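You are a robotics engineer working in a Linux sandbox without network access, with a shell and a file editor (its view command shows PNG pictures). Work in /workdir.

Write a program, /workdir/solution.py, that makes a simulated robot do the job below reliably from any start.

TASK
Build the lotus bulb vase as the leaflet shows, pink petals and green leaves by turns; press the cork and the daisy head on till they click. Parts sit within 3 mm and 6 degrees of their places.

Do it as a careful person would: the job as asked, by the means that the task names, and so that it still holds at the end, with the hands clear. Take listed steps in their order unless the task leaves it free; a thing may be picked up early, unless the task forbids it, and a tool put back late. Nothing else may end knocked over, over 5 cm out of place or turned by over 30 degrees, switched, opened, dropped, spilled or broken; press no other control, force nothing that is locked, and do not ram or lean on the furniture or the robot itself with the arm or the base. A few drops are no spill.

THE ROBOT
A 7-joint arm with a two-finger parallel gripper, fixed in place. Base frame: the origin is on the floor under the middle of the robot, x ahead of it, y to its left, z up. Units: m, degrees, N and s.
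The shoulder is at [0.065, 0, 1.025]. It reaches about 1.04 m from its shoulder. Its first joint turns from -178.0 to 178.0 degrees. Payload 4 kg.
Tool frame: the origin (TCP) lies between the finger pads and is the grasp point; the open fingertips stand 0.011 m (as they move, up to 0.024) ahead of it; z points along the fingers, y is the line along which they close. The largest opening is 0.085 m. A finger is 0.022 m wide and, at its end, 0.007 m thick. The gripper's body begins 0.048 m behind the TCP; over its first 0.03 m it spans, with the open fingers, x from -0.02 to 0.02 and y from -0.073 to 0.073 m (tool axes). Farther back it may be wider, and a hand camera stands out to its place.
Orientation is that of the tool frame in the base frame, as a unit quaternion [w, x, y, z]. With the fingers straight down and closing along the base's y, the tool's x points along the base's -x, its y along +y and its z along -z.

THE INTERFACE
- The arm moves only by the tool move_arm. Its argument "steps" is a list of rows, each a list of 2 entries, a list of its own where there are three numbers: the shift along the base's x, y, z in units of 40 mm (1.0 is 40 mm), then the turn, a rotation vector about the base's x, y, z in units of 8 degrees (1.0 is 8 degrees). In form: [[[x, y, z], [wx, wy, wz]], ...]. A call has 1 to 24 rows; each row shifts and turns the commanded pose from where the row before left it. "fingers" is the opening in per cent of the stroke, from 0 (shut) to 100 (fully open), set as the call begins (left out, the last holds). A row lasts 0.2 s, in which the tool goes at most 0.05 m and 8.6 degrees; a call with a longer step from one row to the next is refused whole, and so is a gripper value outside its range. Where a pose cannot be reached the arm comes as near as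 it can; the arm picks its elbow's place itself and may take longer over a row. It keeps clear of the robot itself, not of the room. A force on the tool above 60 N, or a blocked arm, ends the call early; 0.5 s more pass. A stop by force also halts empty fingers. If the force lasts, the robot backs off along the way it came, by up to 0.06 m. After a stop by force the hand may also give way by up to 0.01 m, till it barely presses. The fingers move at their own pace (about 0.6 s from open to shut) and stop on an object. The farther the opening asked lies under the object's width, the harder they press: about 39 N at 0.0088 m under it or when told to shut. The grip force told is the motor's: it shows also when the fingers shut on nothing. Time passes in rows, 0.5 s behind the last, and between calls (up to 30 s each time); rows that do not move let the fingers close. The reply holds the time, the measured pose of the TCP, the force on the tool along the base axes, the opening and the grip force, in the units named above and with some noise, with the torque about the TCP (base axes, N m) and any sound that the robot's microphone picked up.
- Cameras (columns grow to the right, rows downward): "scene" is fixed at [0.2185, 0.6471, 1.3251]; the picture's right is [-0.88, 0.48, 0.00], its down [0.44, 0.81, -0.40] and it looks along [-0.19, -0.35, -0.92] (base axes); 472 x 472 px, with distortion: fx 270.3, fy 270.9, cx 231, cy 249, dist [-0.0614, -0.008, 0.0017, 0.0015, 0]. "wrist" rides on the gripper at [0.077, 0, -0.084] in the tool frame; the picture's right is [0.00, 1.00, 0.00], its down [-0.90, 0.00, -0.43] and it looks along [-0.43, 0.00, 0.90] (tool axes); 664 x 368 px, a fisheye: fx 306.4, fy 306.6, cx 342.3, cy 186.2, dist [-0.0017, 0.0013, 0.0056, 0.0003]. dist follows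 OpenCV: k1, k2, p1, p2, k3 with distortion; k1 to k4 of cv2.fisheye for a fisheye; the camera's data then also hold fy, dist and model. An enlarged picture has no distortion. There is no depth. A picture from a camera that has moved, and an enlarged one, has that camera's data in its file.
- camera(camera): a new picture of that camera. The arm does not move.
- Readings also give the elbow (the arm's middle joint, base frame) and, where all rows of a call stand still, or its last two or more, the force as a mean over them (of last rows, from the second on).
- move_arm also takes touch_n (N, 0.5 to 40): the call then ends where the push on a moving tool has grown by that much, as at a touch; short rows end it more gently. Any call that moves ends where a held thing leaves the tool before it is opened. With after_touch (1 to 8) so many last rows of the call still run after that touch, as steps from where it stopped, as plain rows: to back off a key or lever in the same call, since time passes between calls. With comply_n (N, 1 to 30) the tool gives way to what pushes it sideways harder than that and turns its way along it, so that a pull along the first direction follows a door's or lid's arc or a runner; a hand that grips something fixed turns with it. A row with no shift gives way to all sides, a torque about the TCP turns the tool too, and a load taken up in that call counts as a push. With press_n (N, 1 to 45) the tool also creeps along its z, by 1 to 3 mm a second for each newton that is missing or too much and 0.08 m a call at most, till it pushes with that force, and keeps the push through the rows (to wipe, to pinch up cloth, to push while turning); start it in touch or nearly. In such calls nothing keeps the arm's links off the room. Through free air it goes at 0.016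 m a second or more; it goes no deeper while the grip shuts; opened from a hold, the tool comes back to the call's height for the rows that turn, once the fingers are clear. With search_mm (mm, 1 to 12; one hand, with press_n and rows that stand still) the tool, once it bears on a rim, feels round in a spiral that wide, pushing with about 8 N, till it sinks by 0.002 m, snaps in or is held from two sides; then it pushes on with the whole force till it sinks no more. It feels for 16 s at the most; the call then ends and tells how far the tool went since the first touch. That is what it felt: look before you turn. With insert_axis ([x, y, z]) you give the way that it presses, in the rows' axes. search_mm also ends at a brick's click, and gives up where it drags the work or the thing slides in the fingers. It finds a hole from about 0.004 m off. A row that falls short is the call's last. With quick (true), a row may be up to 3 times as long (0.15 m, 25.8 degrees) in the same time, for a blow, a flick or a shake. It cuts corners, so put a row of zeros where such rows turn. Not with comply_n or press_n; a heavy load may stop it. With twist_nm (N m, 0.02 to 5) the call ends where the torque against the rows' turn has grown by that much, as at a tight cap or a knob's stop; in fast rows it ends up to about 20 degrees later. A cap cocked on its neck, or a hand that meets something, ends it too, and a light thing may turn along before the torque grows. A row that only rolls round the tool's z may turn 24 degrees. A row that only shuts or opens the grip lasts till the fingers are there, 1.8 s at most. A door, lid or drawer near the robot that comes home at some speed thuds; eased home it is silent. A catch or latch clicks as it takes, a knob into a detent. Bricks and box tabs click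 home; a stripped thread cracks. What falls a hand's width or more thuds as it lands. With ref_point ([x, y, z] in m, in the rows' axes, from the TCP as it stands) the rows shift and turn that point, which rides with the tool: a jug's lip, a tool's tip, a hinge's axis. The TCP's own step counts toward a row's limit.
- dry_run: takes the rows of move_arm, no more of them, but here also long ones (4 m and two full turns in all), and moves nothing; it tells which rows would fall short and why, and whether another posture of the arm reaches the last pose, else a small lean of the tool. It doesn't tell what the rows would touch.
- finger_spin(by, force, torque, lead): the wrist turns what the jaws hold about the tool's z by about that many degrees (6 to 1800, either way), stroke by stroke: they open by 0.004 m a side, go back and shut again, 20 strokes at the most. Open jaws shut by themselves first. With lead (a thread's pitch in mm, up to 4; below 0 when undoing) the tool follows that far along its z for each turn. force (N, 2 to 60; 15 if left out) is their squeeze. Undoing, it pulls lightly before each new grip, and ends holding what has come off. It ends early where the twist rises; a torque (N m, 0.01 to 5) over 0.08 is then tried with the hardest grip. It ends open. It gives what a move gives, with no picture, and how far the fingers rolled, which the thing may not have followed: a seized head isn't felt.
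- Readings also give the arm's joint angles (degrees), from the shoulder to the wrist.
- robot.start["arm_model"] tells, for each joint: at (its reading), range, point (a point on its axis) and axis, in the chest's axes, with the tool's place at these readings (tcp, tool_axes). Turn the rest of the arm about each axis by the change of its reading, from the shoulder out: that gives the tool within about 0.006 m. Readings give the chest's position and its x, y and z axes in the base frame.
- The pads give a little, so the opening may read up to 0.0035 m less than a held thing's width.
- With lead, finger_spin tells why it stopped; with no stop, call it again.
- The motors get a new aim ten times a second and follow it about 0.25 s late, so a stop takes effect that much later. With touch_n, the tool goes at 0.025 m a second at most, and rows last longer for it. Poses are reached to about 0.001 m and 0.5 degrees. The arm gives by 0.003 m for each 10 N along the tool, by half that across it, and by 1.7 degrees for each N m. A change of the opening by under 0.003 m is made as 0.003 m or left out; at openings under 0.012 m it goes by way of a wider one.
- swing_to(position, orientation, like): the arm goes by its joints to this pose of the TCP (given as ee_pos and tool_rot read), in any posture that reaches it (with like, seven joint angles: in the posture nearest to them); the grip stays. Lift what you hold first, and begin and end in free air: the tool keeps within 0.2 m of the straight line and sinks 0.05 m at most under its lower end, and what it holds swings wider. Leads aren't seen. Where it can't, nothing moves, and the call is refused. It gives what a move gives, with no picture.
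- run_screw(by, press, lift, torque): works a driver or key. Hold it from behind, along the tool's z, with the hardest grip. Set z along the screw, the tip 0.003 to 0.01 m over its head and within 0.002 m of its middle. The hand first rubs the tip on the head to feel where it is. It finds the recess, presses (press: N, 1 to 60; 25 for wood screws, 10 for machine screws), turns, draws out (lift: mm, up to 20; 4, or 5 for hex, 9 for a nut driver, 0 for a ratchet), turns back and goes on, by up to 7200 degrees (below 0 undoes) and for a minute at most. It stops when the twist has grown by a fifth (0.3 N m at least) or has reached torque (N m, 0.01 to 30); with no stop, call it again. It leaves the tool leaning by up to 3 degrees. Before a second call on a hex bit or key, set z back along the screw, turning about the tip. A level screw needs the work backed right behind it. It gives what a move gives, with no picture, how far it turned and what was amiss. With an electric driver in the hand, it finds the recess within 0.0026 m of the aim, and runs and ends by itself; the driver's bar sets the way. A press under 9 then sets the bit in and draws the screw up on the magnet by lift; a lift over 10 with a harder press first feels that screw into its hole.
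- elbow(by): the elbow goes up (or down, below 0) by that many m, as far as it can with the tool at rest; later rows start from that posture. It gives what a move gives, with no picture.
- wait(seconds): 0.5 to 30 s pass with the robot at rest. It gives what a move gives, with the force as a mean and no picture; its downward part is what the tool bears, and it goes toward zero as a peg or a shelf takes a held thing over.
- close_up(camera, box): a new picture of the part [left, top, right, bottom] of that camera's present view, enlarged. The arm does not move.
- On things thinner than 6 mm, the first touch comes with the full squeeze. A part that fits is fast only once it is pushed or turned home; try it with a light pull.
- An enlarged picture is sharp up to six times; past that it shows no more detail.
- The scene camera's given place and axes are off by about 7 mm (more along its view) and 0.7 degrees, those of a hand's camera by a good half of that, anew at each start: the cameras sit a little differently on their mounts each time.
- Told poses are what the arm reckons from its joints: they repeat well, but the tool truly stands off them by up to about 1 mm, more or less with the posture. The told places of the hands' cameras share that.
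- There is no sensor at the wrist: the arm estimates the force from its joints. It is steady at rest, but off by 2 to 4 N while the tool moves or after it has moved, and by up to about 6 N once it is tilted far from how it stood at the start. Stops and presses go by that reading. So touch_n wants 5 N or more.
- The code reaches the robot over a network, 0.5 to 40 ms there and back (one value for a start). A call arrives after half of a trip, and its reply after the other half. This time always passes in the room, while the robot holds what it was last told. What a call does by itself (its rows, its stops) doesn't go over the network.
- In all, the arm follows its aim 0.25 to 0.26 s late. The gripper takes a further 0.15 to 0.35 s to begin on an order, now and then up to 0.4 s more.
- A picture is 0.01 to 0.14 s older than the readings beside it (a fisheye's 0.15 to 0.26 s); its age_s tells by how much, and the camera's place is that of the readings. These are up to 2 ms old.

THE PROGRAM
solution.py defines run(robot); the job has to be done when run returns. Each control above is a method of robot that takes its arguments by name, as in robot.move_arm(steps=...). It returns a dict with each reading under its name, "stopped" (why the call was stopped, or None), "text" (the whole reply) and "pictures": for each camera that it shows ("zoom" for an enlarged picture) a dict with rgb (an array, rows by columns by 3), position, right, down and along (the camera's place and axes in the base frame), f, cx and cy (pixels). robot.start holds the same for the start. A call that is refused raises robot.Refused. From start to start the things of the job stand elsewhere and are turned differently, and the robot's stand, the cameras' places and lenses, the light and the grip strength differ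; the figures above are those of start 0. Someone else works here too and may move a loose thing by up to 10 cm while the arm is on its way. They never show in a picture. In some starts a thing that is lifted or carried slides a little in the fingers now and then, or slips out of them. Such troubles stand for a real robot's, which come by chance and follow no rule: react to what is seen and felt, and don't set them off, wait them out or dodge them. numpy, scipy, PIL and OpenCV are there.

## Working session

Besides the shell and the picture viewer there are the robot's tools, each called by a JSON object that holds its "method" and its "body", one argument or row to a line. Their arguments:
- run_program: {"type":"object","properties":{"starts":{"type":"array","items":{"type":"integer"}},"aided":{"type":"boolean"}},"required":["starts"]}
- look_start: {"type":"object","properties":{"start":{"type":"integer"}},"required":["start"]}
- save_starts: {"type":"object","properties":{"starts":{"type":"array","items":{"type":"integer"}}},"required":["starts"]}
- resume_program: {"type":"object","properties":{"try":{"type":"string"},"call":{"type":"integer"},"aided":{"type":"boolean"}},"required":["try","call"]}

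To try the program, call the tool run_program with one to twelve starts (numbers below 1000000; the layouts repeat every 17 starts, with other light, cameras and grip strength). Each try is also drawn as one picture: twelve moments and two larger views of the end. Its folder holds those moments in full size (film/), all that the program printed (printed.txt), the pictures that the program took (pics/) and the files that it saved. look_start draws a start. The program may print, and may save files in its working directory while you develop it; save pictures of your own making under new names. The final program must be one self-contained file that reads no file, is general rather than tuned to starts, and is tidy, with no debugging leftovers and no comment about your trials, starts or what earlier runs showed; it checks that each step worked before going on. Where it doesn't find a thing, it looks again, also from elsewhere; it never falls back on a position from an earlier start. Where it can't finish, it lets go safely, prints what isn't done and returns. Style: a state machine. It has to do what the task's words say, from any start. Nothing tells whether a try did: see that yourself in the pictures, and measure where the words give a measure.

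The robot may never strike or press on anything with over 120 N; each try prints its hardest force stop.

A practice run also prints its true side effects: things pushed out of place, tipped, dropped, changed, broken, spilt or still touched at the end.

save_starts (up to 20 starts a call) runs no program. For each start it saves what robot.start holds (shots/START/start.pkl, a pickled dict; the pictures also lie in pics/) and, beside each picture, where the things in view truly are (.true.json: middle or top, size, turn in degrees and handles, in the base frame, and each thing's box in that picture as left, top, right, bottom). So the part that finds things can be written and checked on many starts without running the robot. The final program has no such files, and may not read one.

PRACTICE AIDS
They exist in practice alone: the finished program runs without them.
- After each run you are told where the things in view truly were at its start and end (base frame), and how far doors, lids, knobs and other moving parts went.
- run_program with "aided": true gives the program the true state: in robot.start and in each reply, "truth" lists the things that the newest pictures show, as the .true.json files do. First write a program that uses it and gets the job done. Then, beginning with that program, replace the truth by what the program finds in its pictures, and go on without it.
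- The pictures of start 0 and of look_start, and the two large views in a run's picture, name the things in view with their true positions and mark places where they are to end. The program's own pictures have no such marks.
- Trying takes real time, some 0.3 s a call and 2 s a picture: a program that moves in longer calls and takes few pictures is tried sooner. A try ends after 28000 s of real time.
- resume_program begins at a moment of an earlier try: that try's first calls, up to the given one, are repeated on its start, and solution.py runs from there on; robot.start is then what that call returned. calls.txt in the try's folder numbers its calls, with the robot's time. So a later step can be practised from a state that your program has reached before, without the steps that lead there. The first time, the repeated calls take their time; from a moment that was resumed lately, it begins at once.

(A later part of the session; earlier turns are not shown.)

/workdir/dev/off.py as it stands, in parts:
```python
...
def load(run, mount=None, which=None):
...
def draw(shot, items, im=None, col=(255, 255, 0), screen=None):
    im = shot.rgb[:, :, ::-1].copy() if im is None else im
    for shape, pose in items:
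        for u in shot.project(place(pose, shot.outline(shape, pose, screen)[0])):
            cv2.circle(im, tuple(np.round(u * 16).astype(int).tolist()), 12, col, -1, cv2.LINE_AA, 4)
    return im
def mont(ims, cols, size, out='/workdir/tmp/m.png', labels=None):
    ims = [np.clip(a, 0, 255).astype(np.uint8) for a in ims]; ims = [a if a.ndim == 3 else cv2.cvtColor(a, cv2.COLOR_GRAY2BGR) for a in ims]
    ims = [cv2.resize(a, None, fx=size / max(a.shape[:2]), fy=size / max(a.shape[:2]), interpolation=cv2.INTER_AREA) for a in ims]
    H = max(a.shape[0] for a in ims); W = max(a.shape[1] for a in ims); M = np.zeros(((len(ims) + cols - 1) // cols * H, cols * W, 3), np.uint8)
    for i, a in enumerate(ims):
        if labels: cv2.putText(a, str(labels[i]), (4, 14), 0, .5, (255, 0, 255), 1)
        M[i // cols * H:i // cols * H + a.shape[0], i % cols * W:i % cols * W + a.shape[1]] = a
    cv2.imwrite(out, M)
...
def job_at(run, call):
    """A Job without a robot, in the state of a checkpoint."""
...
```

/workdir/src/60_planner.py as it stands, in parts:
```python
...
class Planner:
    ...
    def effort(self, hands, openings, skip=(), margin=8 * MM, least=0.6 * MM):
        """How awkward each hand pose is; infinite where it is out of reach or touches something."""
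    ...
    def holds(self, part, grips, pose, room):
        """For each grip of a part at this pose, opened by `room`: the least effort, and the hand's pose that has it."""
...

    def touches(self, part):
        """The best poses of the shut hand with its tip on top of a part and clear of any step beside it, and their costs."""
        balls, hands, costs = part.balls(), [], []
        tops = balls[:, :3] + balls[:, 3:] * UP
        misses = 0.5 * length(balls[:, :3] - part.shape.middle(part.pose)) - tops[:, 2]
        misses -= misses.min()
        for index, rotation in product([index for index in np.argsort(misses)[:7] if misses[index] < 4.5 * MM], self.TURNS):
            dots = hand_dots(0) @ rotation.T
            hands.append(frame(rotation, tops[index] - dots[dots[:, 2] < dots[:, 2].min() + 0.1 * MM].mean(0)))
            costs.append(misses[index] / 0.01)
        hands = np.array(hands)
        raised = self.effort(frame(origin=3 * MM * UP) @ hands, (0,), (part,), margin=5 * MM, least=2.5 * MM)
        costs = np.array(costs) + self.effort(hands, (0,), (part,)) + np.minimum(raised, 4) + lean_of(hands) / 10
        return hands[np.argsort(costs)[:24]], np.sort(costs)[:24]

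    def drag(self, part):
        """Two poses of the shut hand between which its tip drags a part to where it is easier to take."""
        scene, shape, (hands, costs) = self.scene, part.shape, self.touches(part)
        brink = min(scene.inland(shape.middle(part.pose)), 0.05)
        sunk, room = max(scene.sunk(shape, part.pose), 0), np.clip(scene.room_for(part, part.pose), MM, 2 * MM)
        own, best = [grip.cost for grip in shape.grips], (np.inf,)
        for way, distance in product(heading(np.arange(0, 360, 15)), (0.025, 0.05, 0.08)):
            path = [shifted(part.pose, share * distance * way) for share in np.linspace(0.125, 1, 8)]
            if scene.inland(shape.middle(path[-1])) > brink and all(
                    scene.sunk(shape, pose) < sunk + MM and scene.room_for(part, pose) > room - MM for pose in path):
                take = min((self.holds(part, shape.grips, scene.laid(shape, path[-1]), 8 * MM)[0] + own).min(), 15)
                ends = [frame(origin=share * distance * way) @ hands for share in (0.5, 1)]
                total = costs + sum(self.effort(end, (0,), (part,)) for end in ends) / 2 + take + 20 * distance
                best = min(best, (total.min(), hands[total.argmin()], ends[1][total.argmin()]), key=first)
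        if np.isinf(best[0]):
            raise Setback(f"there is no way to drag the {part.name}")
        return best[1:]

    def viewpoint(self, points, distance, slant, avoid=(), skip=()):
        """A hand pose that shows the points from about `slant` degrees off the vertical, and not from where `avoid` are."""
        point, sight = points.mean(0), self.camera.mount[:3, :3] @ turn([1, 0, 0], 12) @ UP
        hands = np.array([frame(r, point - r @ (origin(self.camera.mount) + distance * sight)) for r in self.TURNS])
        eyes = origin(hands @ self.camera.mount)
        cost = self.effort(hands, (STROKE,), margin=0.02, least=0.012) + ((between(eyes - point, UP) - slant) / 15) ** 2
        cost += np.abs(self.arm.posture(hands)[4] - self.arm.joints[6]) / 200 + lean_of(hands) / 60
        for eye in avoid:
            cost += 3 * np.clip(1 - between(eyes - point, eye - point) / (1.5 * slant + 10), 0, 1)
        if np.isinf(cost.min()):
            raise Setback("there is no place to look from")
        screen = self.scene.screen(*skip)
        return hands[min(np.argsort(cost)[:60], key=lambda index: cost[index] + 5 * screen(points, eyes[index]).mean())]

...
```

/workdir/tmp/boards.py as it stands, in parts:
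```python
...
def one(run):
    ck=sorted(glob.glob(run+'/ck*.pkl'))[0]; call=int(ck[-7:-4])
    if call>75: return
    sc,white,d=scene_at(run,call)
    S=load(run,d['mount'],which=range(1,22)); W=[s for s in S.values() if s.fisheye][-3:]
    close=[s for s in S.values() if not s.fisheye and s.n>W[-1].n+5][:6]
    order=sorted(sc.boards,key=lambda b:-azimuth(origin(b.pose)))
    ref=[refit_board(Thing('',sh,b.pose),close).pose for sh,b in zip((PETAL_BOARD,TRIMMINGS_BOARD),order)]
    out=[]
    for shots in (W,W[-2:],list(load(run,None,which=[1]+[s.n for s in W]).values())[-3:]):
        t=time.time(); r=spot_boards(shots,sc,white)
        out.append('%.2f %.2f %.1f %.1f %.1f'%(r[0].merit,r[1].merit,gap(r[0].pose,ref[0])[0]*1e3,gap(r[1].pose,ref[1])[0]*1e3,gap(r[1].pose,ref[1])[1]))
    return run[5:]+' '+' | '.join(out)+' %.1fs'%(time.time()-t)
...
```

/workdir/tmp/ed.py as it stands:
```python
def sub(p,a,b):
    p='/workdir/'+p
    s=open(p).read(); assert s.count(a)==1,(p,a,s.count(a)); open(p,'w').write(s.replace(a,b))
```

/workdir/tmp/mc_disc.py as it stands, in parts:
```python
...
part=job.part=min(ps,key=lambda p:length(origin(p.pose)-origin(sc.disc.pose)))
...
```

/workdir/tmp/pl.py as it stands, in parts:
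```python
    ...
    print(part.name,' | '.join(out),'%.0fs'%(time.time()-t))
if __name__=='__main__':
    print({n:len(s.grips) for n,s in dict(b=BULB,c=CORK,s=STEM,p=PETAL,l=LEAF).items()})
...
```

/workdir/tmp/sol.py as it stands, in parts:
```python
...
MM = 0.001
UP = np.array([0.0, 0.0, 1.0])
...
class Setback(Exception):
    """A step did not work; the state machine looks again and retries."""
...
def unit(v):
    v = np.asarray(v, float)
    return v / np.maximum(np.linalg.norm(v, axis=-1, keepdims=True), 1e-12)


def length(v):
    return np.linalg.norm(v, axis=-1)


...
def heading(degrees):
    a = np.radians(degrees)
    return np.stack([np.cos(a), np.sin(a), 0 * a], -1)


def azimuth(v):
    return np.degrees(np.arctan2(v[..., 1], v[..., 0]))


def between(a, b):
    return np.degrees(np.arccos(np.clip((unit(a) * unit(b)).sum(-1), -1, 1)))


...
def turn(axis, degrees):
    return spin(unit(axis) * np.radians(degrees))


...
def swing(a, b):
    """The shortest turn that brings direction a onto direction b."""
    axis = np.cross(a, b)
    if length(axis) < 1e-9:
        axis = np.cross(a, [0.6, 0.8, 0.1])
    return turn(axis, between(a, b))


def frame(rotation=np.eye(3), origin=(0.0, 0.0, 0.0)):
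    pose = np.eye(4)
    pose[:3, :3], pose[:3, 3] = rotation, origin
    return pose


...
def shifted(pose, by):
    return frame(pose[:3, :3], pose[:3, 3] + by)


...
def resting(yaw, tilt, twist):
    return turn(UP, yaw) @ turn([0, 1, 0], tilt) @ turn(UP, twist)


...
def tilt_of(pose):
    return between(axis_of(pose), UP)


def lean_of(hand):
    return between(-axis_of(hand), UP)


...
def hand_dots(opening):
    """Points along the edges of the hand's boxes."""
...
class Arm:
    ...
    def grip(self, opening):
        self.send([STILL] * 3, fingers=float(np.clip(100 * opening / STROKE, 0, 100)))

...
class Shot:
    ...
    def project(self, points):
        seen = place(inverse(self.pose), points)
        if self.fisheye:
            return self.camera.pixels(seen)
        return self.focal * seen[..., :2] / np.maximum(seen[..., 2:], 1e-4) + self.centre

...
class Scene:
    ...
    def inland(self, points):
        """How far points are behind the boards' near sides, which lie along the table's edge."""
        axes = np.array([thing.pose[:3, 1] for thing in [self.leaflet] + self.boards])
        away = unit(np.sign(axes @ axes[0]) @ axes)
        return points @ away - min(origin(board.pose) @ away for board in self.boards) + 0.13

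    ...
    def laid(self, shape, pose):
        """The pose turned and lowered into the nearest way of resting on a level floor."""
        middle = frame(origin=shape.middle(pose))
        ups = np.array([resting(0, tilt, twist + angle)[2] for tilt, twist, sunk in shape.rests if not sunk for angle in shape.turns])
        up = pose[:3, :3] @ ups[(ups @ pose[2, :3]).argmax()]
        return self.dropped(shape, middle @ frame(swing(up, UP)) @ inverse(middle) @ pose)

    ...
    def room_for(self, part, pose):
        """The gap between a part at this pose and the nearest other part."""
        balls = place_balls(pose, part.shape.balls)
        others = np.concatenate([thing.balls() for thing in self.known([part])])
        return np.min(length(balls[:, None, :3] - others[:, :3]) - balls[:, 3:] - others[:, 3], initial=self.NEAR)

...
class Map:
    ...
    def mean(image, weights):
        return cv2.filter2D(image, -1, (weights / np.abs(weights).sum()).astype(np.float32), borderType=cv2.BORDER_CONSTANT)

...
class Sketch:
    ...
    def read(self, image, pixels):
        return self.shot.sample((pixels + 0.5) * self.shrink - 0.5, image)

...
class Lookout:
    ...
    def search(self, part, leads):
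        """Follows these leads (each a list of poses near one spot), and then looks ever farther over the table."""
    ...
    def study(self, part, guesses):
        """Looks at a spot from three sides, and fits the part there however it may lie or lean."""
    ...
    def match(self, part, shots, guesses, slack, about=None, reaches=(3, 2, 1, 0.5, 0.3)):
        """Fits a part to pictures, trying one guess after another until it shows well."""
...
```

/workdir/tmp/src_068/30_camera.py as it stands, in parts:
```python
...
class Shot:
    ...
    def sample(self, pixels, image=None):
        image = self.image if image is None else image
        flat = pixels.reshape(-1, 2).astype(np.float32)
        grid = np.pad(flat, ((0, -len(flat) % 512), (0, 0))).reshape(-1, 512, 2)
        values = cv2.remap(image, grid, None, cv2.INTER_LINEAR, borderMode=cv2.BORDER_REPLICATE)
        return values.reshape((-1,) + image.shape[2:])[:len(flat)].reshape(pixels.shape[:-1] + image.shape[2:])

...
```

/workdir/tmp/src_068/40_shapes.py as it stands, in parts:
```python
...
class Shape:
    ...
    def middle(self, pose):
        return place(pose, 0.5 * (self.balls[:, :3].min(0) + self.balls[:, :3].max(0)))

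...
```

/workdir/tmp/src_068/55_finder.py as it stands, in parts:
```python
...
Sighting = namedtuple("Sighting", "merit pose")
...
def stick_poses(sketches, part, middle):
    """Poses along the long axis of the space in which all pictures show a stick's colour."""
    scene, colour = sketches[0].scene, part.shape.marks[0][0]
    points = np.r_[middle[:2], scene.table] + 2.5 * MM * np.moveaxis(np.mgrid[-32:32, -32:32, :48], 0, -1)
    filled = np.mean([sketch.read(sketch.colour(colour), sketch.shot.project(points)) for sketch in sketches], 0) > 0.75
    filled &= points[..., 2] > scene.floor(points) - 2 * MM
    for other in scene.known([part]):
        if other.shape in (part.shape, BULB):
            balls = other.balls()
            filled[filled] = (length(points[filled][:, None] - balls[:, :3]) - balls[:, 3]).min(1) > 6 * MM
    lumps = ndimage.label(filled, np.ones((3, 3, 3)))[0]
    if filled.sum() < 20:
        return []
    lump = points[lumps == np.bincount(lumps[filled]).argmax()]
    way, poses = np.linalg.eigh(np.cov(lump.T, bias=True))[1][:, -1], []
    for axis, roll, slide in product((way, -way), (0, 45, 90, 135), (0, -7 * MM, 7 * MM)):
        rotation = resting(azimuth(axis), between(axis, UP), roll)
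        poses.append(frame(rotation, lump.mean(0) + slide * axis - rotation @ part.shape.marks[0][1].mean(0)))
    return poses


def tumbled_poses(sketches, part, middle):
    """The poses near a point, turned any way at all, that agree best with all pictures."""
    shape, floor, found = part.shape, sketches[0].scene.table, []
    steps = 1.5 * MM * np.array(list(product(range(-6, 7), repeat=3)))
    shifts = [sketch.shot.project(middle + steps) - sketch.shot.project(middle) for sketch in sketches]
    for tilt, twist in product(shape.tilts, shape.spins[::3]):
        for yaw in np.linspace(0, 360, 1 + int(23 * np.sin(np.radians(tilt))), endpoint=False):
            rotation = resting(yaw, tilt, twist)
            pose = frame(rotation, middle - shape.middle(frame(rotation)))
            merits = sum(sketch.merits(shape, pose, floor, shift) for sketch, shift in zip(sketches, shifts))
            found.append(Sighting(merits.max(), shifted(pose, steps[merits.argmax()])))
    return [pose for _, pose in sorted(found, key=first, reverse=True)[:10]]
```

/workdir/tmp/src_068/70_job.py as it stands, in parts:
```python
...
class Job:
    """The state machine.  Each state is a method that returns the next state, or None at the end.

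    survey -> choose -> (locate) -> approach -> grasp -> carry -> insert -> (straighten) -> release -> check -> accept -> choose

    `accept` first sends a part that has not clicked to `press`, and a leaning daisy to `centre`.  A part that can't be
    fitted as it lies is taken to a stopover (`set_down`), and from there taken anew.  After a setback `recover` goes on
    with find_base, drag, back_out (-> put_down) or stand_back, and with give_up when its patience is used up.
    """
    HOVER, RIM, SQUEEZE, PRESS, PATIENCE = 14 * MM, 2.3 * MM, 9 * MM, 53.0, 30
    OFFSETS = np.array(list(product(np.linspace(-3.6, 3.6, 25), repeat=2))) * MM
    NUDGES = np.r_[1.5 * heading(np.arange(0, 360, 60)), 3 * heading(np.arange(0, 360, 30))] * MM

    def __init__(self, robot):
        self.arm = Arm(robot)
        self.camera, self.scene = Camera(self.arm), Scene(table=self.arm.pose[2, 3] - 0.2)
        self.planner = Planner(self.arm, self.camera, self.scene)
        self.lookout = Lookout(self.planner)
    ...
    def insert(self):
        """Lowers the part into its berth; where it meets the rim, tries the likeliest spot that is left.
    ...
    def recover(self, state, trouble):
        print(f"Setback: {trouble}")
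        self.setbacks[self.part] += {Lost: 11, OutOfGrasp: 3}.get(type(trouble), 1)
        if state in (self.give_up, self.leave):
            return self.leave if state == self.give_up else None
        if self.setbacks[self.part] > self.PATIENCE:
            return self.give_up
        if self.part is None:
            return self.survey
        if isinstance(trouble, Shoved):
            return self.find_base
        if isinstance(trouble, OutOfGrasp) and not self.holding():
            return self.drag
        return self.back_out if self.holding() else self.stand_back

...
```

```bash
cd /workdir/tmp && python3 - <<'E'
s=open('/workdir/src/60_planner.py').read()
a=s.index('    def touches(self, part):'); b=s.index('    def viewpoint(')
s=s[:a]+'''    def touches(self, part):
        """The best poses of the shut hand with its tip on top of a part and clear of any step beside it, and their costs.

        The tip goes on the highest places near the middle; on a stick it may also go anywhere along its length.
        """
        balls, hands, costs = part.balls(), [], []
        tops = balls[:, :3] + balls[:, 3:] * UP
        misses = 0.5 * length(balls[:, :3] - part.shape.middle(part.pose)) - tops[:, 2]
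        misses -= misses.min()
        places = [index for index in np.argsort(misses)[:7] if misses[index] < 4.5 * MM]
        if isinstance(part.shape, Stick):
            places += [*range(4, len(balls), 9), 1, len(balls) - 2]
        for index, rotation in product(set(places), self.TURNS):
            dots = hand_dots(0) @ rotation.T
            hands.append(frame(rotation, tops[index] - dots[dots[:, 2] < dots[:, 2].min() + 0.1 * MM].mean(0)))
            costs.append(misses[index] / 0.01)
        hands = np.array(hands)
        raised = self.effort(frame(origin=3 * MM * UP) @ hands, (0,), (part,), margin=5 * MM, least=2.5 * MM)
        costs = np.array(costs) + self.effort(hands, (0,), (part,)) + np.minimum(raised, 4) + lean_of(hands) / 10
        return hands[np.argsort(costs)[:24]], np.sort(costs)[:24]

    def drag(self, part):
        """Two poses of the shut hand between which its tip drags a part to where it is easier to take.

        The part may not climb a step or go towards the table's edge, and brushes past other parts only if it must.
        """
        scene, shape, (hands, costs) = self.scene, part.shape, self.touches(part)
        brink = min(scene.inland(shape.middle(part.pose)), 0.05)
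        sunk, room = max(scene.sunk(shape, part.pose), 0), min(scene.room_for(part, part.pose), 2 * MM)
        own, best = [grip.cost for grip in shape.grips], (np.inf,)
        for way, distance in product(heading(np.arange(0, 360, 15)), (0.025, 0.05, 0.08)):
            path = [shifted(part.pose, share * distance * way) for share in np.linspace(0.125, 1, 8)]
            rooms = np.array([scene.room_for(part, pose) for pose in path])
            if (scene.inland(shape.middle(path[-1])) > brink and rooms.min() > min(room, 0) - 1.5 * MM and
                    all(scene.sunk(shape, pose) < sunk + MM for pose in path)):
                take = min((self.holds(part, shape.grips, scene.laid(shape, path[-1]), 8 * MM)[0] + own).min(), 15)
                ends = [frame(origin=share * distance * way) @ hands for share in (0.5, 1)]
                total = costs + sum(self.effort(end, (0,), (part,)) for end in ends) / 2 + take + 20 * distance
                total += 10 * np.sum(rooms < max(room - MM, 0))
                best = min(best, (total.min(), hands[total.argmin()], ends[1][total.argmin()]), key=first)
        if np.isinf(best[0]):
            raise Setback(f"there is no way to drag the {part.name}")
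        return best[1:]

'''+s[b:]
open('/workdir/src/60_planner.py','w').write(s)
E
cd ..; python3 tmp/mc_disc.py runs/066_start207 677 petal 0 12 > tmp/a.txt & python3 tmp/mc_disc.py runs/065_start119 440 leaf 1 14 > tmp/b.txt; wait; cat tmp/a.txt tmp/b.txt; sed -n '/^class Lathe/,/^class Stick/p' src/40_shapes.py | head -60
```

```text
seated 7
as is drag 50 mm lean 12 off-middle 40 34s
r 99 az  12 yaw 263 z761 grip 2s
r 44 az 311 yaw 195 z782 drag 80 mm lean 24 off-middle 5 20s
r 54 az 152 yaw  10 z782 grip 3s
r 85 az 140 yaw  49 z761 drag 80 mm lean 0 off-middle 37 17s
r 88 az 189 yaw 112 z761 drag 25 mm lean 0 off-middle 8 20s
r 69 az 320 yaw 336 z782 drag 80 mm lean 0 off-middle 43 31s
r 59 az 206 yaw 116 z782 drag 80 mm lean 0 off-middle 5 35s
r 49 az 316 yaw  21 z782 drag 80 mm lean 0 off-middle 43 17s
r 57 az  54 yaw 162 z782 grip 2s
r 94 az  83 yaw  19 z761 grip 2s
r 62 az  71 yaw  33 z782 grip 2s
r 38 az 226 yaw 334 z782 drag 80 mm lean 0 off-middle 37 33s
seated 11
r 71 az 342 yaw  52 z781 drag 80 mm lean 0 off-middle 21 21s
r 96 az 147 yaw 198 z761 drag 25 mm lean 12 off-middle 5 15s
r 32 az 271 yaw 194 z781 NONE 32s
r 56 az 284 yaw 109 z781 grip 3s
r 66 az  48 yaw 145 z781 drag 50 mm lean 0 off-middle 32 33s
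r 52 az 175 yaw 353 z781 drag 50 mm lean 12 off-middle 40 35s
r107 az 261 yaw 195 z761 grip 3s
r 52 az  58 yaw 349 z781 drag 80 mm lean 36 off-middle 32 28s
r 71 az  42 yaw 224 z781 drag 50 mm lean 0 off-middle 31 16s
r 92 az 221 yaw 330 z761 grip 4s
r 71 az 184 yaw 271 z781 drag 50 mm lean 12 off-middle 29 30s
r 45 az  29 yaw 308 z781 drag 80 mm lean 12 off-middle 34 25s
r 52 az   3 yaw 232 z781 drag 80 mm lean 0 off-middle 11 12s
r 47 az 230 yaw 290 z781 drag 50 mm lean 36 off-middle 30 23s
class Lathe(Shape):
    """A turned shape, given by (radius, height) from the foot up; `rims` are circles that show as edges."""

    def __init__(self, profile, rims, rests, marks, patch):
        self.profile, self.rests, self.marks, self.patch = np.array(profile) * MM, rests, marks, patch
        self.rims = joined([circle(radius * MM, height * MM, 1.2 * MM) for radius, height in rims])
        corners = np.r_[[[0, self.profile[0, 1]]], self.profile, [[0, self.profile[-1, 1]]]]
        corners = np.insert(corners, 1, 0, axis=1)
        skin = joined([line(a, b, unit(np.cross([0, 1, 0], b - a)), MM) for a, b in zip(corners, corners[1:])])
        self.flanks = [column[np.abs(skin[2][:, 0]) > 0.1] for column in skin]
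        middles = np.arange(corners[0, 2] + 2 * MM, corners[-1, 2] - MM, 3 * MM)[:, None] * UP
        inner = np.c_[middles, length(middles[:, None] - skin[0]).min(1)]
        outer = [(r, z) for r, z in rims if (r, z) in profile]
        self.balls = np.concatenate([inner] + [beads(circle((r - 0.5) * MM, np.clip(z, 0.5, profile[-1][1] - 0.5) * MM,
                                                           4 * MM)[0], 0.5 * MM) for r, z in outer])

    def hides(self, points, eye):
        path = points[:, None] + unit(eye - points)[:, None] * MM * np.geomspace(0.6, 90, 40)[:, None]
        radius = np.interp(path[..., 2], self.profile[:, 1] + 1e-9 * np.arange(len(self.profile)), self.profile[:, 0], 0, 0)
        return (length(path[..., :2]) < radius - 0.08 * MM).any(1)

    def pieces(self, eye):
        points, tangents, normals = self.flanks
        cosine = ((normals * points).sum(1) - normals[:, 2] * eye[2]) / (normals[:, 0] * length(eye[:2]) + 1e-12)
        edge = np.abs(cosine) < 1
        pieces = [self.rims]
        for sign in (-1, 1):
            outward = heading(azimuth(eye) + sign * np.degrees(np.arccos(cosine[edge])))
            columns = [column[edge, :1] * outward + column[edge, 2:] * UP for column in self.flanks]
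            kept = np.unique(np.cumsum(length(np.diff(columns[0], axis=0, prepend=0))) // MM, return_index=True)[1]
            pieces.append([column[kept] for column in columns])
        return pieces

    def outline(self, eye):
        columns = joined(self.pieces(eye))
        shown = ~self.hides(columns[0], eye)
        return [column[shown] for column in columns]


class Daisy(Lathe):
    """A hub and a boss, with eight flat petals between them."""
    RADIUS, UNDERSIDE, TOP = 28 * MM, 8.9 * MM, 10.4 * MM
    spins, topples = np.arange(0, 45, 5), [(58, 22.5, 0)]

    def __init__(self):
        super().__init__([(7, 0), (7, 10.4), (8.5, 10.4), (8.5, 18.5), (5, 22)], [(7, 0), (8.5, 18.5), (5, 22)],
                         [(0, 0, 0), (27, 22.5, 0), (153, 22.5, 0), (180, 0, 0)],
                         [(WHITE, MM * (21 * heading(np.arange(0, 360, 45)) + 10 * UP)), (YELLOW, core(4, 20))], (14, 26, 0.3))
        side = [(15, 5.5), (19, 7.5), (24.5, 6.75), (28, 3)]
        corners = np.array([(x, -y, 0) for x, y in side] + [(x, y, 0) for x, y in side[::-1]]) * MM
        petals = [place(yawed(45 * k), corners) for k in range(8)]
        self.petals = joined([piece for petal in petals for piece in polygon(petal, 1.6 * MM)[:-1]])
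        middle = 0.5 * (self.UNDERSIDE + self.TOP)
        self.balls = np.concatenate([self.balls] + [beads(circle(r * MM, middle, 4 * MM)[0], 0.75 * MM)
                                                    for r in (12, 17, 22, 27.2)])

    def marks_from(self, eye):
        return self.marks if eye[2] > self.TOP else [self.marks[0], (STEM_GREEN, core(4, 2))]

    def pieces(self, eye):
```

```bash
cd /workdir && cat ck.sh && python3 - <<'E'
import sys; sys.path.insert(0,'tmp')
from ed import sub
sub('src/70_job.py','9 * MM, 53.0, 30','9 * MM, 53.0, 60')
sub('src/70_job.py','{Lost: 11, OutOfGrasp: 3}','{Lost: 21, OutOfGrasp: 3}')
E
./ck.sh 1 066_start207:677 && tail -c 300 solution.py | cut -c1-200; sed -n 675,679p runs/066_start207/calls.txt
```

```text
#!/bin/bash
# ck.sh MORE RUN:CALL [RUN:CALL...] [extra dev .py files] -> solution.py that restores the matching checkpoint and stops after MORE parts
cd /workdir; echo "MORE = $1; CHECKPOINTS = []" > tmp/ck.py; shift; extra=""
for a in "$@"; do case $a in *.py) extra="$extra $a";; *) echo "CHECKPOINTS.append('$(base64 -w0 runs/${a%:*}/ck$(printf %03d ${a#*:}).pkl)')" >> tmp/ck.py;; esac; done
./build.sh dev/hooks.py dev/log.py tmp/ck.py $extra
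VMCqpUz9MN4lBYOXsv5R0lGKMAWaUR0BzJmZmZmZmjAJjeJRHQHVkzMzMzM2MAmN5lEdAZ0ZmZmZmZowCZnmUR0BzKZmZmZmajARkaXN0lGgJaAxLAIWUaA6HlFKUKEsBSwSFlGgWiUMgXwfOGVHaW7+U9gZfmExVP8e6uI0G8HY/YTJVMCqpMz+UdJRijAVtb2RlbJS
675 1483.6 s move_arm
676 1484.9 s wait
677 1485.1 s close_up
678 1507.1 s move_arm
679 1509.0 s move_arm
```

{"method": "resume_program", "body": {
  "try": "066_start207",
  "call": 677
}}

```text
start 207: the program ran to its end; ended at 2427 s after 502 calls; force stops 0; side effects: none; picture: runs/069_start207/film.png
truly, at the start (base frame, m): slotted lotus disc middle [0.547, 0.317, 0.774], turned -41.0 degrees; pink craft stick petal middle [0.273, 0.476, 0.812], turned 41.0 degrees; green craft stick leaf middle [0.337, 0.402, 0.801], turned 41.0 degrees; pink craft stick petal middle [0.366, 0.491, 0.812], turned 41.0 degrees; green craft stick leaf middle [0.305, 0.44, 0.801], turned 41.0 degrees; pink craft stick petal middle [0.371, 0.363, 0.812], turned 41.0 degrees; green craft stick leaf middle [0.332, 0.53, 0.801], turned 41.0 degrees; pink craft stick petal middle [0.432, 0.415, 0.812], turned 41.0 degrees; green craft stick leaf middle [0.398, 0.455, 0.801], turned 41.0 degrees; large pearl ring middle [0.587, 0.11, 0.779], turned -46.0 degrees; dabbed bulb middle [0.688, 0.251, 0.823], turned -145.0 degrees; small pearl ring middle [0.636, 0.06, 0.778], turned -46.0 degrees; flower stem middle [0.725, 0.14, 0.807], turned -46.0 degrees; cork middle [0.646, -0.047, 0.779], turned -32.0 degrees; daisy head middle [0.747, 0.016, 0.779], turned -40.0 degrees; trimmings board middle [0.664, 0.095, 0.77], turned -46.0 degrees
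truly, at the end (base frame, m): slotted lotus disc middle [0.547, 0.317, 0.774], turned -41.0 degrees; pink craft stick petal middle [0.506, 0.269, 0.807], turned 139.0 degrees; green craft stick leaf middle [0.337, 0.402, 0.801], turned 41.0 degrees; pink craft stick petal middle [0.516, 0.276, 0.788], turned 40.0 degrees; green craft stick leaf middle [0.305, 0.44, 0.801], turned 41.0 degrees; pink craft stick petal middle [0.595, 0.276, 0.807], turned -131.0 degrees; green craft stick leaf middle [0.332, 0.53, 0.801], turned 41.0 degrees; pink craft stick petal middle [0.499, 0.358, 0.807], turned 49.0 degrees; green craft stick leaf middle [0.398, 0.454, 0.801], turned 41.0 degrees; large pearl ring middle [0.547, 0.317, 0.784], turned -78.0 degrees; dabbed bulb middle [0.547, 0.316, 0.833], turned -132.0 degrees; small pearl ring middle [0.547, 0.316, 0.857], turned -9.0 degrees; flower stem middle [0.725, 0.14, 0.807], turned -46.0 degrees; cork middle [0.547, 0.316, 0.889], turned -5.0 degrees; daisy head middle [0.747, 0.016, 0.779], turned -40.0 degrees; petal board middle [0.351, 0.447, 0.769], turned -49.0 degrees
truly, parts that move: turntable plate turns from 0 (shut) to 360 (open) degrees: -0 at the start, -0 to -0 on the way, -0 at the end
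679 Setback: there is no way to move the petal
698 Setback: there is no way to move the petal
858 Setback: the petal is nowhere to be seen
1027 Setback: the petal is nowhere to be seen
1176 Setback: the petal is nowhere to be seen
Not done: petal, leaf, leaf, leaf, leaf, stem, daisy.
calls 1179 shots 277 cpu 116
```

```bash
cd /workdir && head -40 runs/069_start207/log.txt | cut -c1-230; python3 - <<'E'
import sys; sys.path.insert(0,'/workdir/dev')
from off import *
fs=sorted(glob.glob('runs/069_start207/o*.jpg'))[:9]
mont([cv2.imread(f) for f in fs],3,400,labels=[f[-18:] for f in fs])
E
```

```text
CHOOSE  #679 cpu 2
APPROACH petal #679 cpu 2
RECOVER petal #679 cpu 3 there is no way to move the petal
DRAG petal #679 cpu 3
     #680 3 {'fingers': 0.0} z931.6 F [0.3, -1.2, -0.4] w0.0 48.5 |  | 
     #682 14 {'touch_n': 5} z805.7 F [2.1, 1.2, -0.3] w0.0 47.9 |  | 
     #684 17 {'touch_n': 12} z805.1 F [0.6, 0.0, 2.7] w0.0 47.9 | stopped in row 9: the force on the tool changed by as much as was asked | 
STAND_BACK petal #685 cpu 24
LOCATE petal #688 cpu 24
   study petal True 0.91/0.72 [525.  291.6 783.8] axis az -29 tilt 90.0 x tilt 64.4 sunk 1.2 from [523. 278. 784.] shots [133, 134, 135] cpu 29
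CHOOSE petal #698 cpu 29
APPROACH petal #698 cpu 29
RECOVER petal #698 cpu 31 there is no way to move the petal
DRAG petal #698 cpu 31
     #699 3 {'fingers': 0.0} z928.6 F [0.0, 0.6, -1.6] w0.0 53.3 |  | 
     #703 15 {'touch_n': 5} z805.6 F [0.0, 1.9, 1.2] w0.0 53.8 | stopped in row 15: the force on the tool changed by as much as was asked | 
     #705 24 {'touch_n': 12} z803.7 F [2.3, 1.0, 0.0] w0.0 53.5 |  | 
     #706 3 {'touch_n': 12} z803.3 F [1.2, 2.7, -0.9] w0.0 53.3 |  | 
STAND_BACK petal #707 cpu 50
LOCATE petal #710 cpu 50
   study petal False 0.63/0.32 [503.3 291.1 787.7] axis az 130 tilt 90.8 x tilt 26.1 sunk 1.2 from [447. 270. 784.] shots [136, 137, 138] cpu 54
   study petal False 0.40/0.21 [495.5 300.5 787.2] axis az 119 tilt 111.0 x tilt 36.2 sunk 10.0 from [504. 291. 782.] shots [144, 145, 146] cpu 59
RECOVER petal #858 cpu 68 the petal is nowhere to be seen
STAND_BACK petal #858 cpu 68
LOCATE petal #861 cpu 68
   study petal False 0.45/0.22 [498.6 293.1 792.7] axis az 117 tilt 112.9 x tilt 39.2 sunk 5.6 from [447. 270. 784.] shots [181, 182, 183] cpu 73
   study petal False 0.60/0.36 [502.7 292.5 785.7] axis az -53 tilt 73.5 x tilt 147.7 sunk 14.2 from [488. 310. 814.] shots [185, 186, 187] cpu 77
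   study petal False 0.45/0.29 [495.7 299.2 789.4] axis az 116 tilt 115.2 x tilt 40.1 sunk 10.4 from [508. 256. 761.] shots [192, 193, 194] cpu 83
   study petal False 0.40/0.28 [501.7 290.2 796.7] axis az -56 tilt 57.4 x tilt 146.9 sunk 13.9 from [502. 284. 761.] shots [206, 207, 208] cpu 91
RECOVER petal #1027 cpu 97 the petal is nowhere to be seen
STAND_BACK petal #1027 cpu 97
LOCATE petal #1030 cpu 97
   study petal False 0.64/0.25 [499.8 295.6 786.3] axis az -57 tilt 63.6 x tilt 141.8 sunk 20.0 from [447. 270. 784.] shots [232, 233, 234] cpu 101
   study petal False 0.44/0.25 [496.2 298.8 788.3] axis az -64 tilt 48.4 x tilt 129.1 sunk 26.2 from [487. 310. 814.] shots [239, 240, 241] cpu 106
RECOVER petal #1176 cpu 116 the petal is nowhere to be seen
GIVE_UP petal #1176 cpu 116
LEAVE petal #1176 cpu 116
```

View /workdir/tmp/m.png

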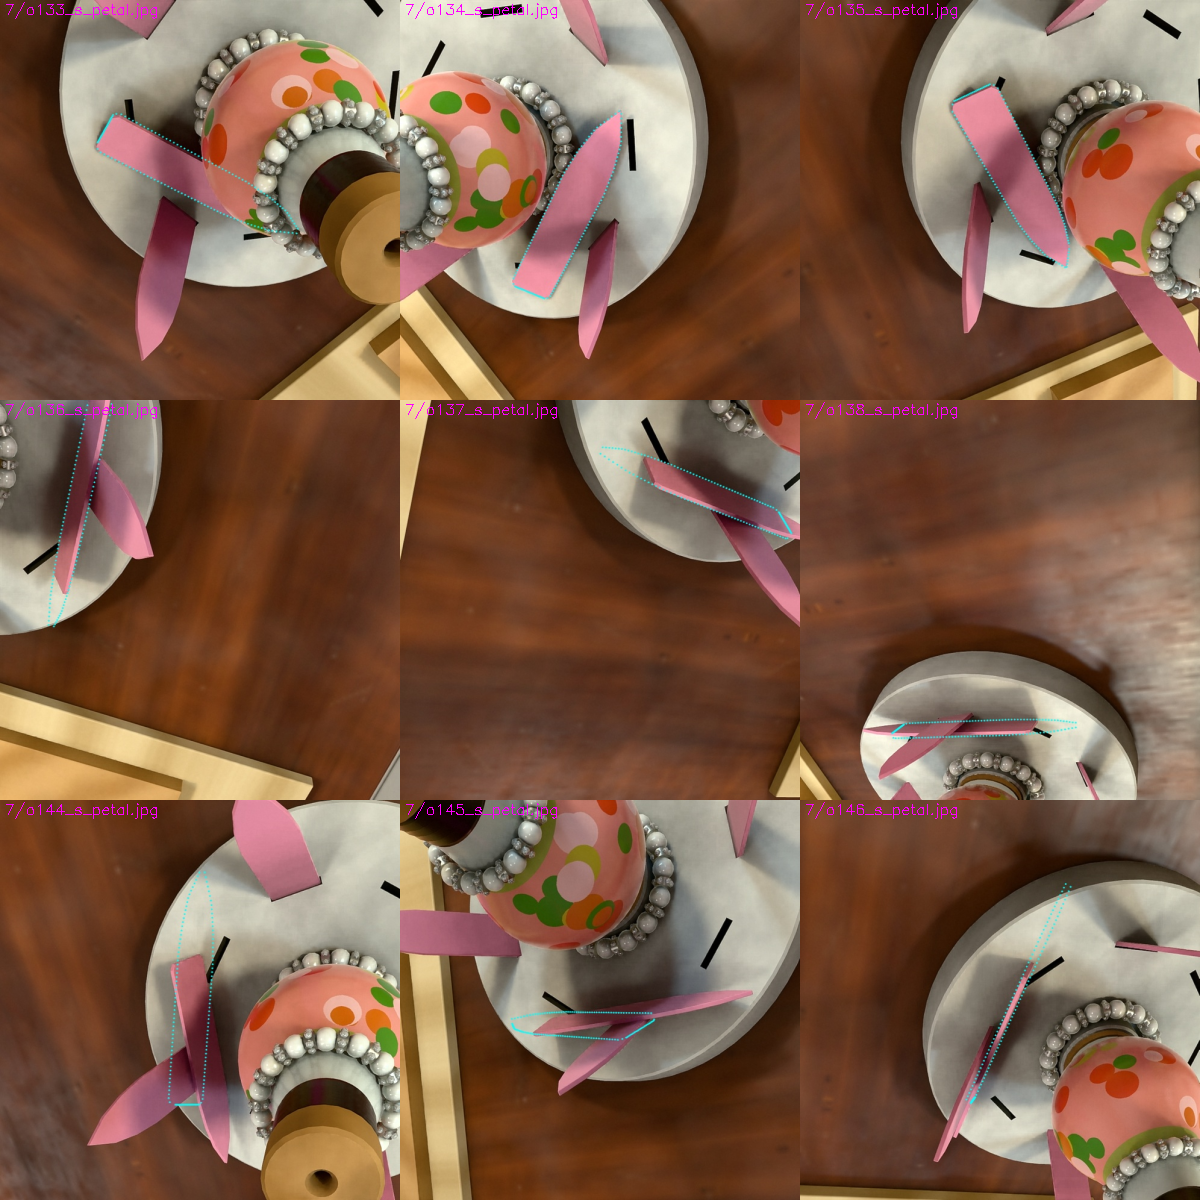

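```bash
cd /workdir && cat > tmp/study_off.py <<'E'
import sys,re,os; sys.path.insert(0,'/workdir/dev')
from off import *
def cases(runs,names):
    for run in runs:
        if not os.path.exists(run+'/log.txt'): continue
        call=None
        for l in open(run+'/log.txt'):
            if l.startswith('LOCATE'): call=int(re.search(r'#(\d+)',l).group(1))
            m=re.match(r'   study (\w+(?: ring)?) (\w+) ([\d.]+)/([\d.]+) \[([^\]]+)\].* from \[([^\]]+)\] shots \[([^\]]+)\]',l)
            if m and m.group(1) in names and call:
                yield run,call,m.group(1),m.group(2)=='True',float(m.group(3)),float(m.group(4)),np.array(m.group(5).split(),float)/1e3,np.array(m.group(6).split(),float)/1e3,eval('['+m.group(7)+']')
def redo(run,call,name,frm,ns):
    job=job_at(run,call); sc=job.scene
    part=next(p for p in sc.parts if p.name==name and p.pose is None)
    shots=list(load(run,job.camera.mount,ns).values())
    if shots[0].camera.lens is None: pass
    it=iter(shots); job.lookout.view=lambda *a,**k: next(it,None) or (_ for _ in ()).throw(Setback())
    g=part.last if part.last is not None else frame()
    g=shifted(g,frm-part.shape.middle(g)); M=[]
    m0=job.lookout.match
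    job.lookout.match=lambda *a,**k:(M.append(m0(*a,**k)),M[-1])[1]
    t=time.time(); r=job.lookout.study(part,[g]); b=M[-1]
    return r,b,part,shots,time.time()-t
if __name__=='__main__':
    k,n=int(sys.argv[1]),int(sys.argv[2]); ims=[]
    for i,(run,call,name,ok,me,su,mid,frm,ns) in enumerate(cases(sys.argv[3:],('petal','leaf'))):
        if i%n!=k: continue
        try: r,b,part,shots,t=redo(run,call,name,frm,ns)
        except Exception as e: print(run,ns,'ERR',repr(e)[:80]); continue
        print(run[5:],ns[0],name,'was',ok,me,su,'now',r,'%.2f %.2f'%b[:2],'moved %.1f'%(length(part.shape.middle(b.pose)-mid)*1e3),(part.shape.middle(b.pose)*1e3).round(),'tilt %.0f/%.0f'%(tilt_of(b.pose),between(b.pose[:3,0],UP)),'%.0fs'%t,flush=True)
E
python3 - <<'E'
s=open('/workdir/src/55_finder.py').read()
a=s.index("    way, poses = np.linalg.eigh"); b=s.index("def tumbled_poses")
s=s[:a]+'''    way = np.linalg.eigh(np.cov(lump.T, bias=True))[1][:, -1]
    steps = 1.5 * MM * np.array(list(product(range(-2, 3), range(-2, 3), range(-18, 19)))) @ swing(UP, way).T
    rotations = [resting(azimuth(axis) + yaw, between(axis, UP) + tilt, roll) for axis in (way, -way)
                 for yaw, tilt in ((0, 0), (-6, 0), (6, 0), (0, -7), (0, 7)) for roll in range(0, 180, 30)]
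    return best_poses(sketches, part.shape, rotations, lump.mean(0), steps)


def tumbled_poses(sketches, part, middle):
    """Poses near a point, turned any way at all."""
    rotations = [resting(yaw, tilt, twist) for tilt, twist in product(part.shape.tilts, part.shape.spins[::3])
                 for yaw in np.linspace(0, 360, 1 + int(23 * np.sin(np.radians(tilt))), endpoint=False)]
    return best_poses(sketches, part.shape, rotations, middle, 1.5 * MM * np.array(list(product(range(-6, 7), repeat=3))))


def best_poses(sketches, shape, rotations, middle, steps):
    """The poses with one of these rotations, and one of these steps off a point, that agree best with all pictures."""
    shifts, found = [sketch.shot.project(middle + steps) - sketch.shot.project(middle) for sketch in sketches], []
    for rotation in rotations:
        pose = frame(rotation, middle - shape.middle(frame(rotation)))
        merits = sum(sketch.merits(shape, pose, sketch.scene.table, shift) for sketch, shift in zip(sketches, shifts))
        found.append(Sighting(merits.max(), shifted(pose, steps[merits.argmax()])))
    return [pose for _, pose in sorted(found, key=first, reverse=True)[:12]]
'''
open('/workdir/src/55_finder.py','w').write(s)
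E
python3 tmp/study_off.py 0 2 runs/069_start207 > tmp/a.txt & python3 tmp/study_off.py 1 2 runs/069_start207 > tmp/b.txt; wait; cat tmp/a.txt tmp/b.txt
```

```text
069_start207 133 petal was True 0.91 0.72 now True 0.91 0.72 moved 0.1 [525. 292. 784.] tilt 90/64 5s
069_start207 144 petal was False 0.4 0.21 now True 0.78 0.59 moved 31.2 [516. 277. 788.] tilt 89/153 4s
069_start207 185 petal was False 0.6 0.36 now False 0.60 0.35 moved 10.2 [509. 285. 788.] tilt 78/149 4s
069_start207 206 petal was False 0.4 0.28 now False 0.45 0.30 moved 1.1 [503. 290. 796.] tilt 61/140 3s
069_start207 239 petal was False 0.44 0.25 now False 0.48 0.28 moved 4.0 [497. 295. 787.] tilt 135/135 4s
069_start207 136 petal was False 0.63 0.32 now True 0.83 0.59 moved 19.4 [516. 276. 787.] tilt 91/154 3s
069_start207 181 petal was False 0.45 0.22 now False 0.48 0.29 moved 20.9 [507. 276. 801.] tilt 71/147 3s
069_start207 192 petal was False 0.45 0.29 now False 0.54 0.25 moved 17.7 [504. 285. 795.] tilt 117/40 3s
069_start207 232 petal was False 0.64 0.25 now False 0.69 0.36 moved 25.8 [512. 276. 798.] tilt 64/153 3s
```

```bash
cd /workdir && python3 - <<'E'
s=open('/workdir/src/55_finder.py').read()
a=s.index("    way = np.linalg.eigh"); b=s.index("def tumbled_poses")
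s=s[:a]+'''    way, poses = np.linalg.eigh(np.cov(lump.T, bias=True))[1][:, -1], []
    for line_up in (way, unit(way * [1, 1, 0])):
        steps = 1.5 * MM * np.array(list(product(range(-4, 5), range(-4, 5), range(-18, 19, 2)))) @ swing(UP, line_up).T
        rotations = [resting(azimuth(axis) + yaw, between(axis, UP), roll)
                     for axis, yaw, roll in product((line_up, -line_up), (-6, 0, 6), range(0, 180, 30))]
        poses += best_poses(sketches, part.shape, rotations, lump.mean(0), steps)
    return poses


'''+s[b:]
s=s.replace("reverse=True)[:12]]","reverse=True)[:10]]")
open('/workdir/src/55_finder.py','w').write(s)
E
python3 tmp/study_off.py 0 2 runs/069_start207 > tmp/a.txt & python3 tmp/study_off.py 1 2 runs/069_start207 > tmp/b.txt; wait; cat tmp/a.txt tmp/b.txt
```

```text
069_start207 133 petal was True 0.91 0.72 now True 0.91 0.72 moved 0.1 [525. 292. 784.] tilt 90/64 6s
069_start207 144 petal was False 0.4 0.21 now True 0.78 0.59 moved 31.2 [516. 277. 788.] tilt 89/153 5s
069_start207 185 petal was False 0.6 0.36 now True 0.81 0.67 moved 20.7 [516. 277. 788.] tilt 91/153 5s
069_start207 206 petal was False 0.4 0.28 now True 0.87 0.68 moved 21.6 [516. 276. 788.] tilt 90/153 5s
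069_start207 239 petal was False 0.44 0.25 now True 0.81 0.59 moved 30.1 [516. 276. 789.] tilt 90/154 5s
069_start207 136 petal was False 0.63 0.32 now True 0.83 0.59 moved 19.4 [516. 276. 787.] tilt 90/154 5s
069_start207 181 petal was False 0.45 0.22 now False 0.54 0.29 moved 12.5 [508. 286. 788.] tilt 89/150 5s
069_start207 192 petal was False 0.45 0.29 now False 0.63 0.28 moved 14.8 [505. 288. 788.] tilt 90/26 5s
069_start207 232 petal was False 0.64 0.25 now True 0.86 0.56 moved 25.8 [515. 275. 790.] tilt 89/154 4s
```

```bash
cd /workdir; R="runs/057_start* runs/065_start* runs/066_start*"; timeout 560 python3 tmp/study_off.py 0 2 $R > tmp/a.txt & R="runs/057_start* runs/065_start* runs/066_start*"; timeout 560 python3 tmp/study_off.py 1 2 $R > tmp/b.txt; wait; cat tmp/a.txt tmp/b.txt | wc -l; cat tmp/a.txt tmp/b.txt | awk '$5!=$9 || $13>1.5 || /ERR/' | cut -c1-150 | head -40
```

```text
107
057_start89 82 leaf was False 0.32 0.19 now False 0.47 0.30 moved 23.8 [266. 615. 763.] tilt 48/112 3s
065_start125 47 petal was True 1.04 0.66 now True 1.01 0.86 moved 2.5 [245. 485. 777.] tilt 90/70 2s
065_start125 171 petal was True 0.96 0.6 now True 1.02 0.89 moved 2.9 [572. 121. 766.] tilt 90/115 3s
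057_start89 44 petal was True 0.67 0.43 now True 1.01 0.70 moved 23.4 [240. 618. 780.] tilt 89/88 4s
runs/066_start201 [74, 75, 76] ERR error("OpenCV(4.12.0) /io/opencv/modules/imgproc/src/imgwarp.cpp:1703: error: (-
066_start210 44 petal was False 0.55 0.26 now True 0.97 0.74 moved 18.9 [330. 384. 779.] tilt 89/90 3s
066_start210 118 leaf was False 0.4 0.21 now False 0.36 0.20 moved 6.6 [664. 169. 821.] tilt 1/89 5s
066_start210 133 leaf was True 0.98 0.86 now False 0.73 0.26 moved 8.5 [382. 435. 767.] tilt 101/151 4s
066_start210 186 leaf was True 0.84 0.43 now True 1.01 0.75 moved 4.8 [401. 433. 766.] tilt 91/48 4s
```

```bash
cd /workdir && cat > tmp/t1.py <<'E'
import sys; sys.path.insert(0,'/workdir/tmp')
from study_off import *
import traceback
for run,call,name,ok,me,su,mid,frm,ns in cases(['runs/066_start201','runs/066_start210'],('petal','leaf')):
    if (run[-3:],ns[0]) in (('201',74),('210',133)):
        print(run,ok,me,su,mid,frm)
        try:
            r,b,part,shots,t=redo(run,call,name,frm,ns)
            mont([draw(s,[(part.shape,b.pose)]) for s in shots],3,420)
        except Exception: print(traceback.format_exc()[-900:])
E
python3 tmp/t1.py; grep -n "shots \[133" runs/066_start210/log.txt | cut -c1-200
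```

```text
runs/066_start201 True 1.03 0.45 [0.27 0.36 0.76] [0.27 0.36 0.76]
, line 1761, in study
    best = self.match(part, shots, [best.pose] + others, slack, reaches=reaches)
  File "/workdir/tmp/study_off.py", line 21, in <lambda>
    job.lookout.match=lambda *a,**k:(M.append(m0(*a,**k)),M[-1])[1]
                                              ~~^^^^^^^^
  File "/workdir/tmp/sol.py", line 1833, in match
    merit = np.mean([sketch.merits(shape, pose, scene.table, screen=screen)[0] for sketch in sketches])
                     ~~~~~~~~~~~~~^^^^^^^^^^^^^^^^^^^^^^^^^^^^^^^^^^^^^^^^^
  File "/workdir/tmp/sol.py", line 1213, in merits
    shown = shot.sample(pixels, shot.unhidden())
  File "/workdir/tmp/sol.py", line 448, in sample
    values = cv2.remap(image, grid, None, cv2.INTER_LINEAR, borderMode=cv2.BORDER_REPLICATE)
cv2.error: OpenCV(4.12.0) /io/opencv/modules/imgproc/src/imgwarp.cpp:1703: error: (-215:Assertion failed) !_map1.empty() in function 'remap'


runs/066_start210 True 0.98 0.86 [0.39 0.43 0.77] [0.39 0.43 0.77]
417:   study leaf True 0.98/0.86 [387.9 434.8 773.6] axis az -61 tilt 113.2 x tilt 101.6 sunk -0.4 from [388. 435. 774.] shots [133, 134, 135] cpu 199
```

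View /workdir/tmp/m.png

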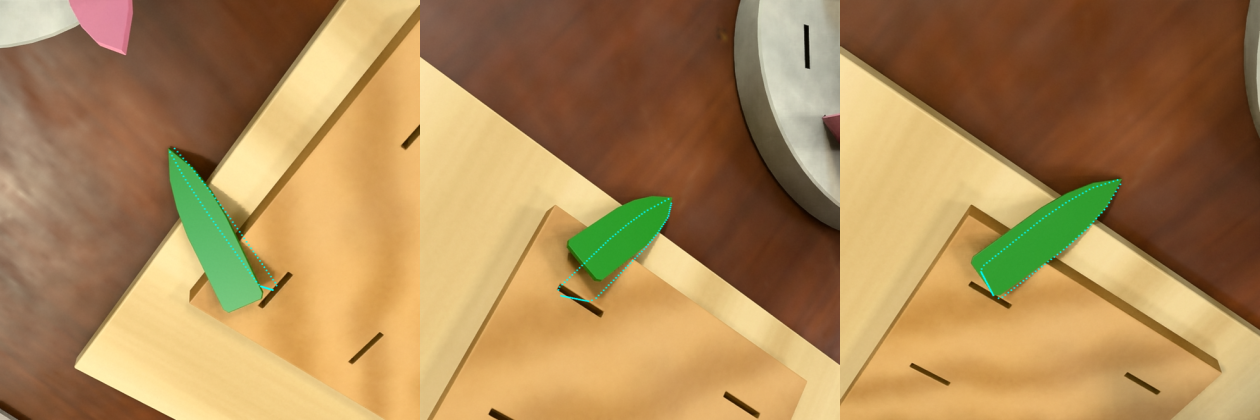

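```bash
cd /workdir && python3 - <<'E'
s=open('/workdir/src/55_finder.py').read()
a=s.index("    way, poses = np.linalg.eigh"); b=s.index("def tumbled_poses")
s=s[:a]+'''    way, poses = np.linalg.eigh(np.cov(lump.T, bias=True))[1][:, -1], []
    for axis, roll, slide in product((way, -way), (0, 45, 90, 135), (0, -7 * MM, 7 * MM)):
        rotation = resting(azimuth(axis), between(axis, UP), roll)
        poses.append(frame(rotation, lump.mean(0) + slide * axis - part.shape.middle(frame(rotation))))
    steps = 1.5 * MM * np.array(list(product(range(-18, 19, 2), range(-4, 5), range(-4, 5)))) @ turn(UP, azimuth(way)).T
    lying = [resting(azimuth(way) + yaw, 90, roll) for yaw, roll in product((-6, 0, 6, 174, 180, 186), range(0, 180, 30))]
    return poses + best_poses(sketches, part.shape, lying, lump.mean(0), steps)


'''+s[b:]
s=s.replace('''    """Poses along the long axis of the space in which all pictures show a stick's colour."""''','''    """Poses along the long axis of the space in which all pictures show a stick's colour, and level ones near that."""''')
open('/workdir/src/55_finder.py','w').write(s)
import sys; sys.path.insert(0,'tmp')
from ed import sub
sub('src/30_camera.py','((0, -len(flat) % 512), (0, 0))','((0, 512 - len(flat) % 512), (0, 0))')
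E
R="runs/069_start207 runs/057_start* runs/065_start* runs/066_start*"; timeout 560 python3 tmp/study_off.py 0 2 $R > tmp/a.txt & R="runs/069_start207 runs/057_start* runs/065_start* runs/066_start*"; timeout 560 python3 tmp/study_off.py 1 2 $R > tmp/b.txt; wait; cat tmp/a.txt tmp/b.txt | wc -l; cat tmp/a.txt tmp/b.txt | awk '$5!=$9 || $13>1.5 || /ERR/' | cut -c1-150 | head -40
```

```text
116
069_start207 144 petal was False 0.4 0.21 now True 0.78 0.58 moved 31.2 [516. 277. 788.] tilt 89/153 6s
069_start207 185 petal was False 0.6 0.36 now True 0.81 0.68 moved 20.7 [516. 277. 788.] tilt 91/153 5s
069_start207 206 petal was False 0.4 0.28 now True 0.87 0.70 moved 21.6 [516. 276. 788.] tilt 90/153 6s
069_start207 239 petal was False 0.44 0.25 now True 0.81 0.58 moved 30.1 [516. 276. 789.] tilt 90/154 6s
057_start89 44 petal was True 0.67 0.43 now True 1.01 0.64 moved 23.4 [240. 618. 780.] tilt 89/89 6s
066_start210 44 petal was False 0.55 0.26 now True 0.81 0.51 moved 18.1 [331. 384. 778.] tilt 87/90 5s
066_start210 118 leaf was False 0.4 0.21 now False 0.35 0.13 moved 4.8 [666. 171. 811.] tilt 179/91 5s
066_start210 133 leaf was True 0.98 0.86 now False 0.76 0.31 moved 13.2 [382. 432. 762.] tilt 91/146 6s
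069_start207 136 petal was False 0.63 0.32 now True 0.83 0.60 moved 19.4 [516. 276. 787.] tilt 91/154 6s
069_start207 181 petal was False 0.45 0.22 now False 0.58 0.35 moved 6.5 [503. 292. 788.] tilt 90/25 6s
069_start207 192 petal was False 0.45 0.29 now False 0.69 0.29 moved 18.7 [508. 285. 788.] tilt 90/26 6s
069_start207 232 petal was False 0.64 0.25 now True 0.86 0.57 moved 25.8 [515. 275. 790.] tilt 89/154 5s
057_start89 82 leaf was False 0.32 0.19 now False 0.55 0.00 moved 15.3 [278. 596. 776.] tilt 90/90 5s
065_start125 47 petal was True 1.04 0.66 now True 1.01 0.84 moved 2.6 [245. 485. 776.] tilt 89/69 6s
065_start125 171 petal was True 0.96 0.6 now True 1.02 0.87 moved 3.1 [572. 121. 766.] tilt 89/117 5s
```

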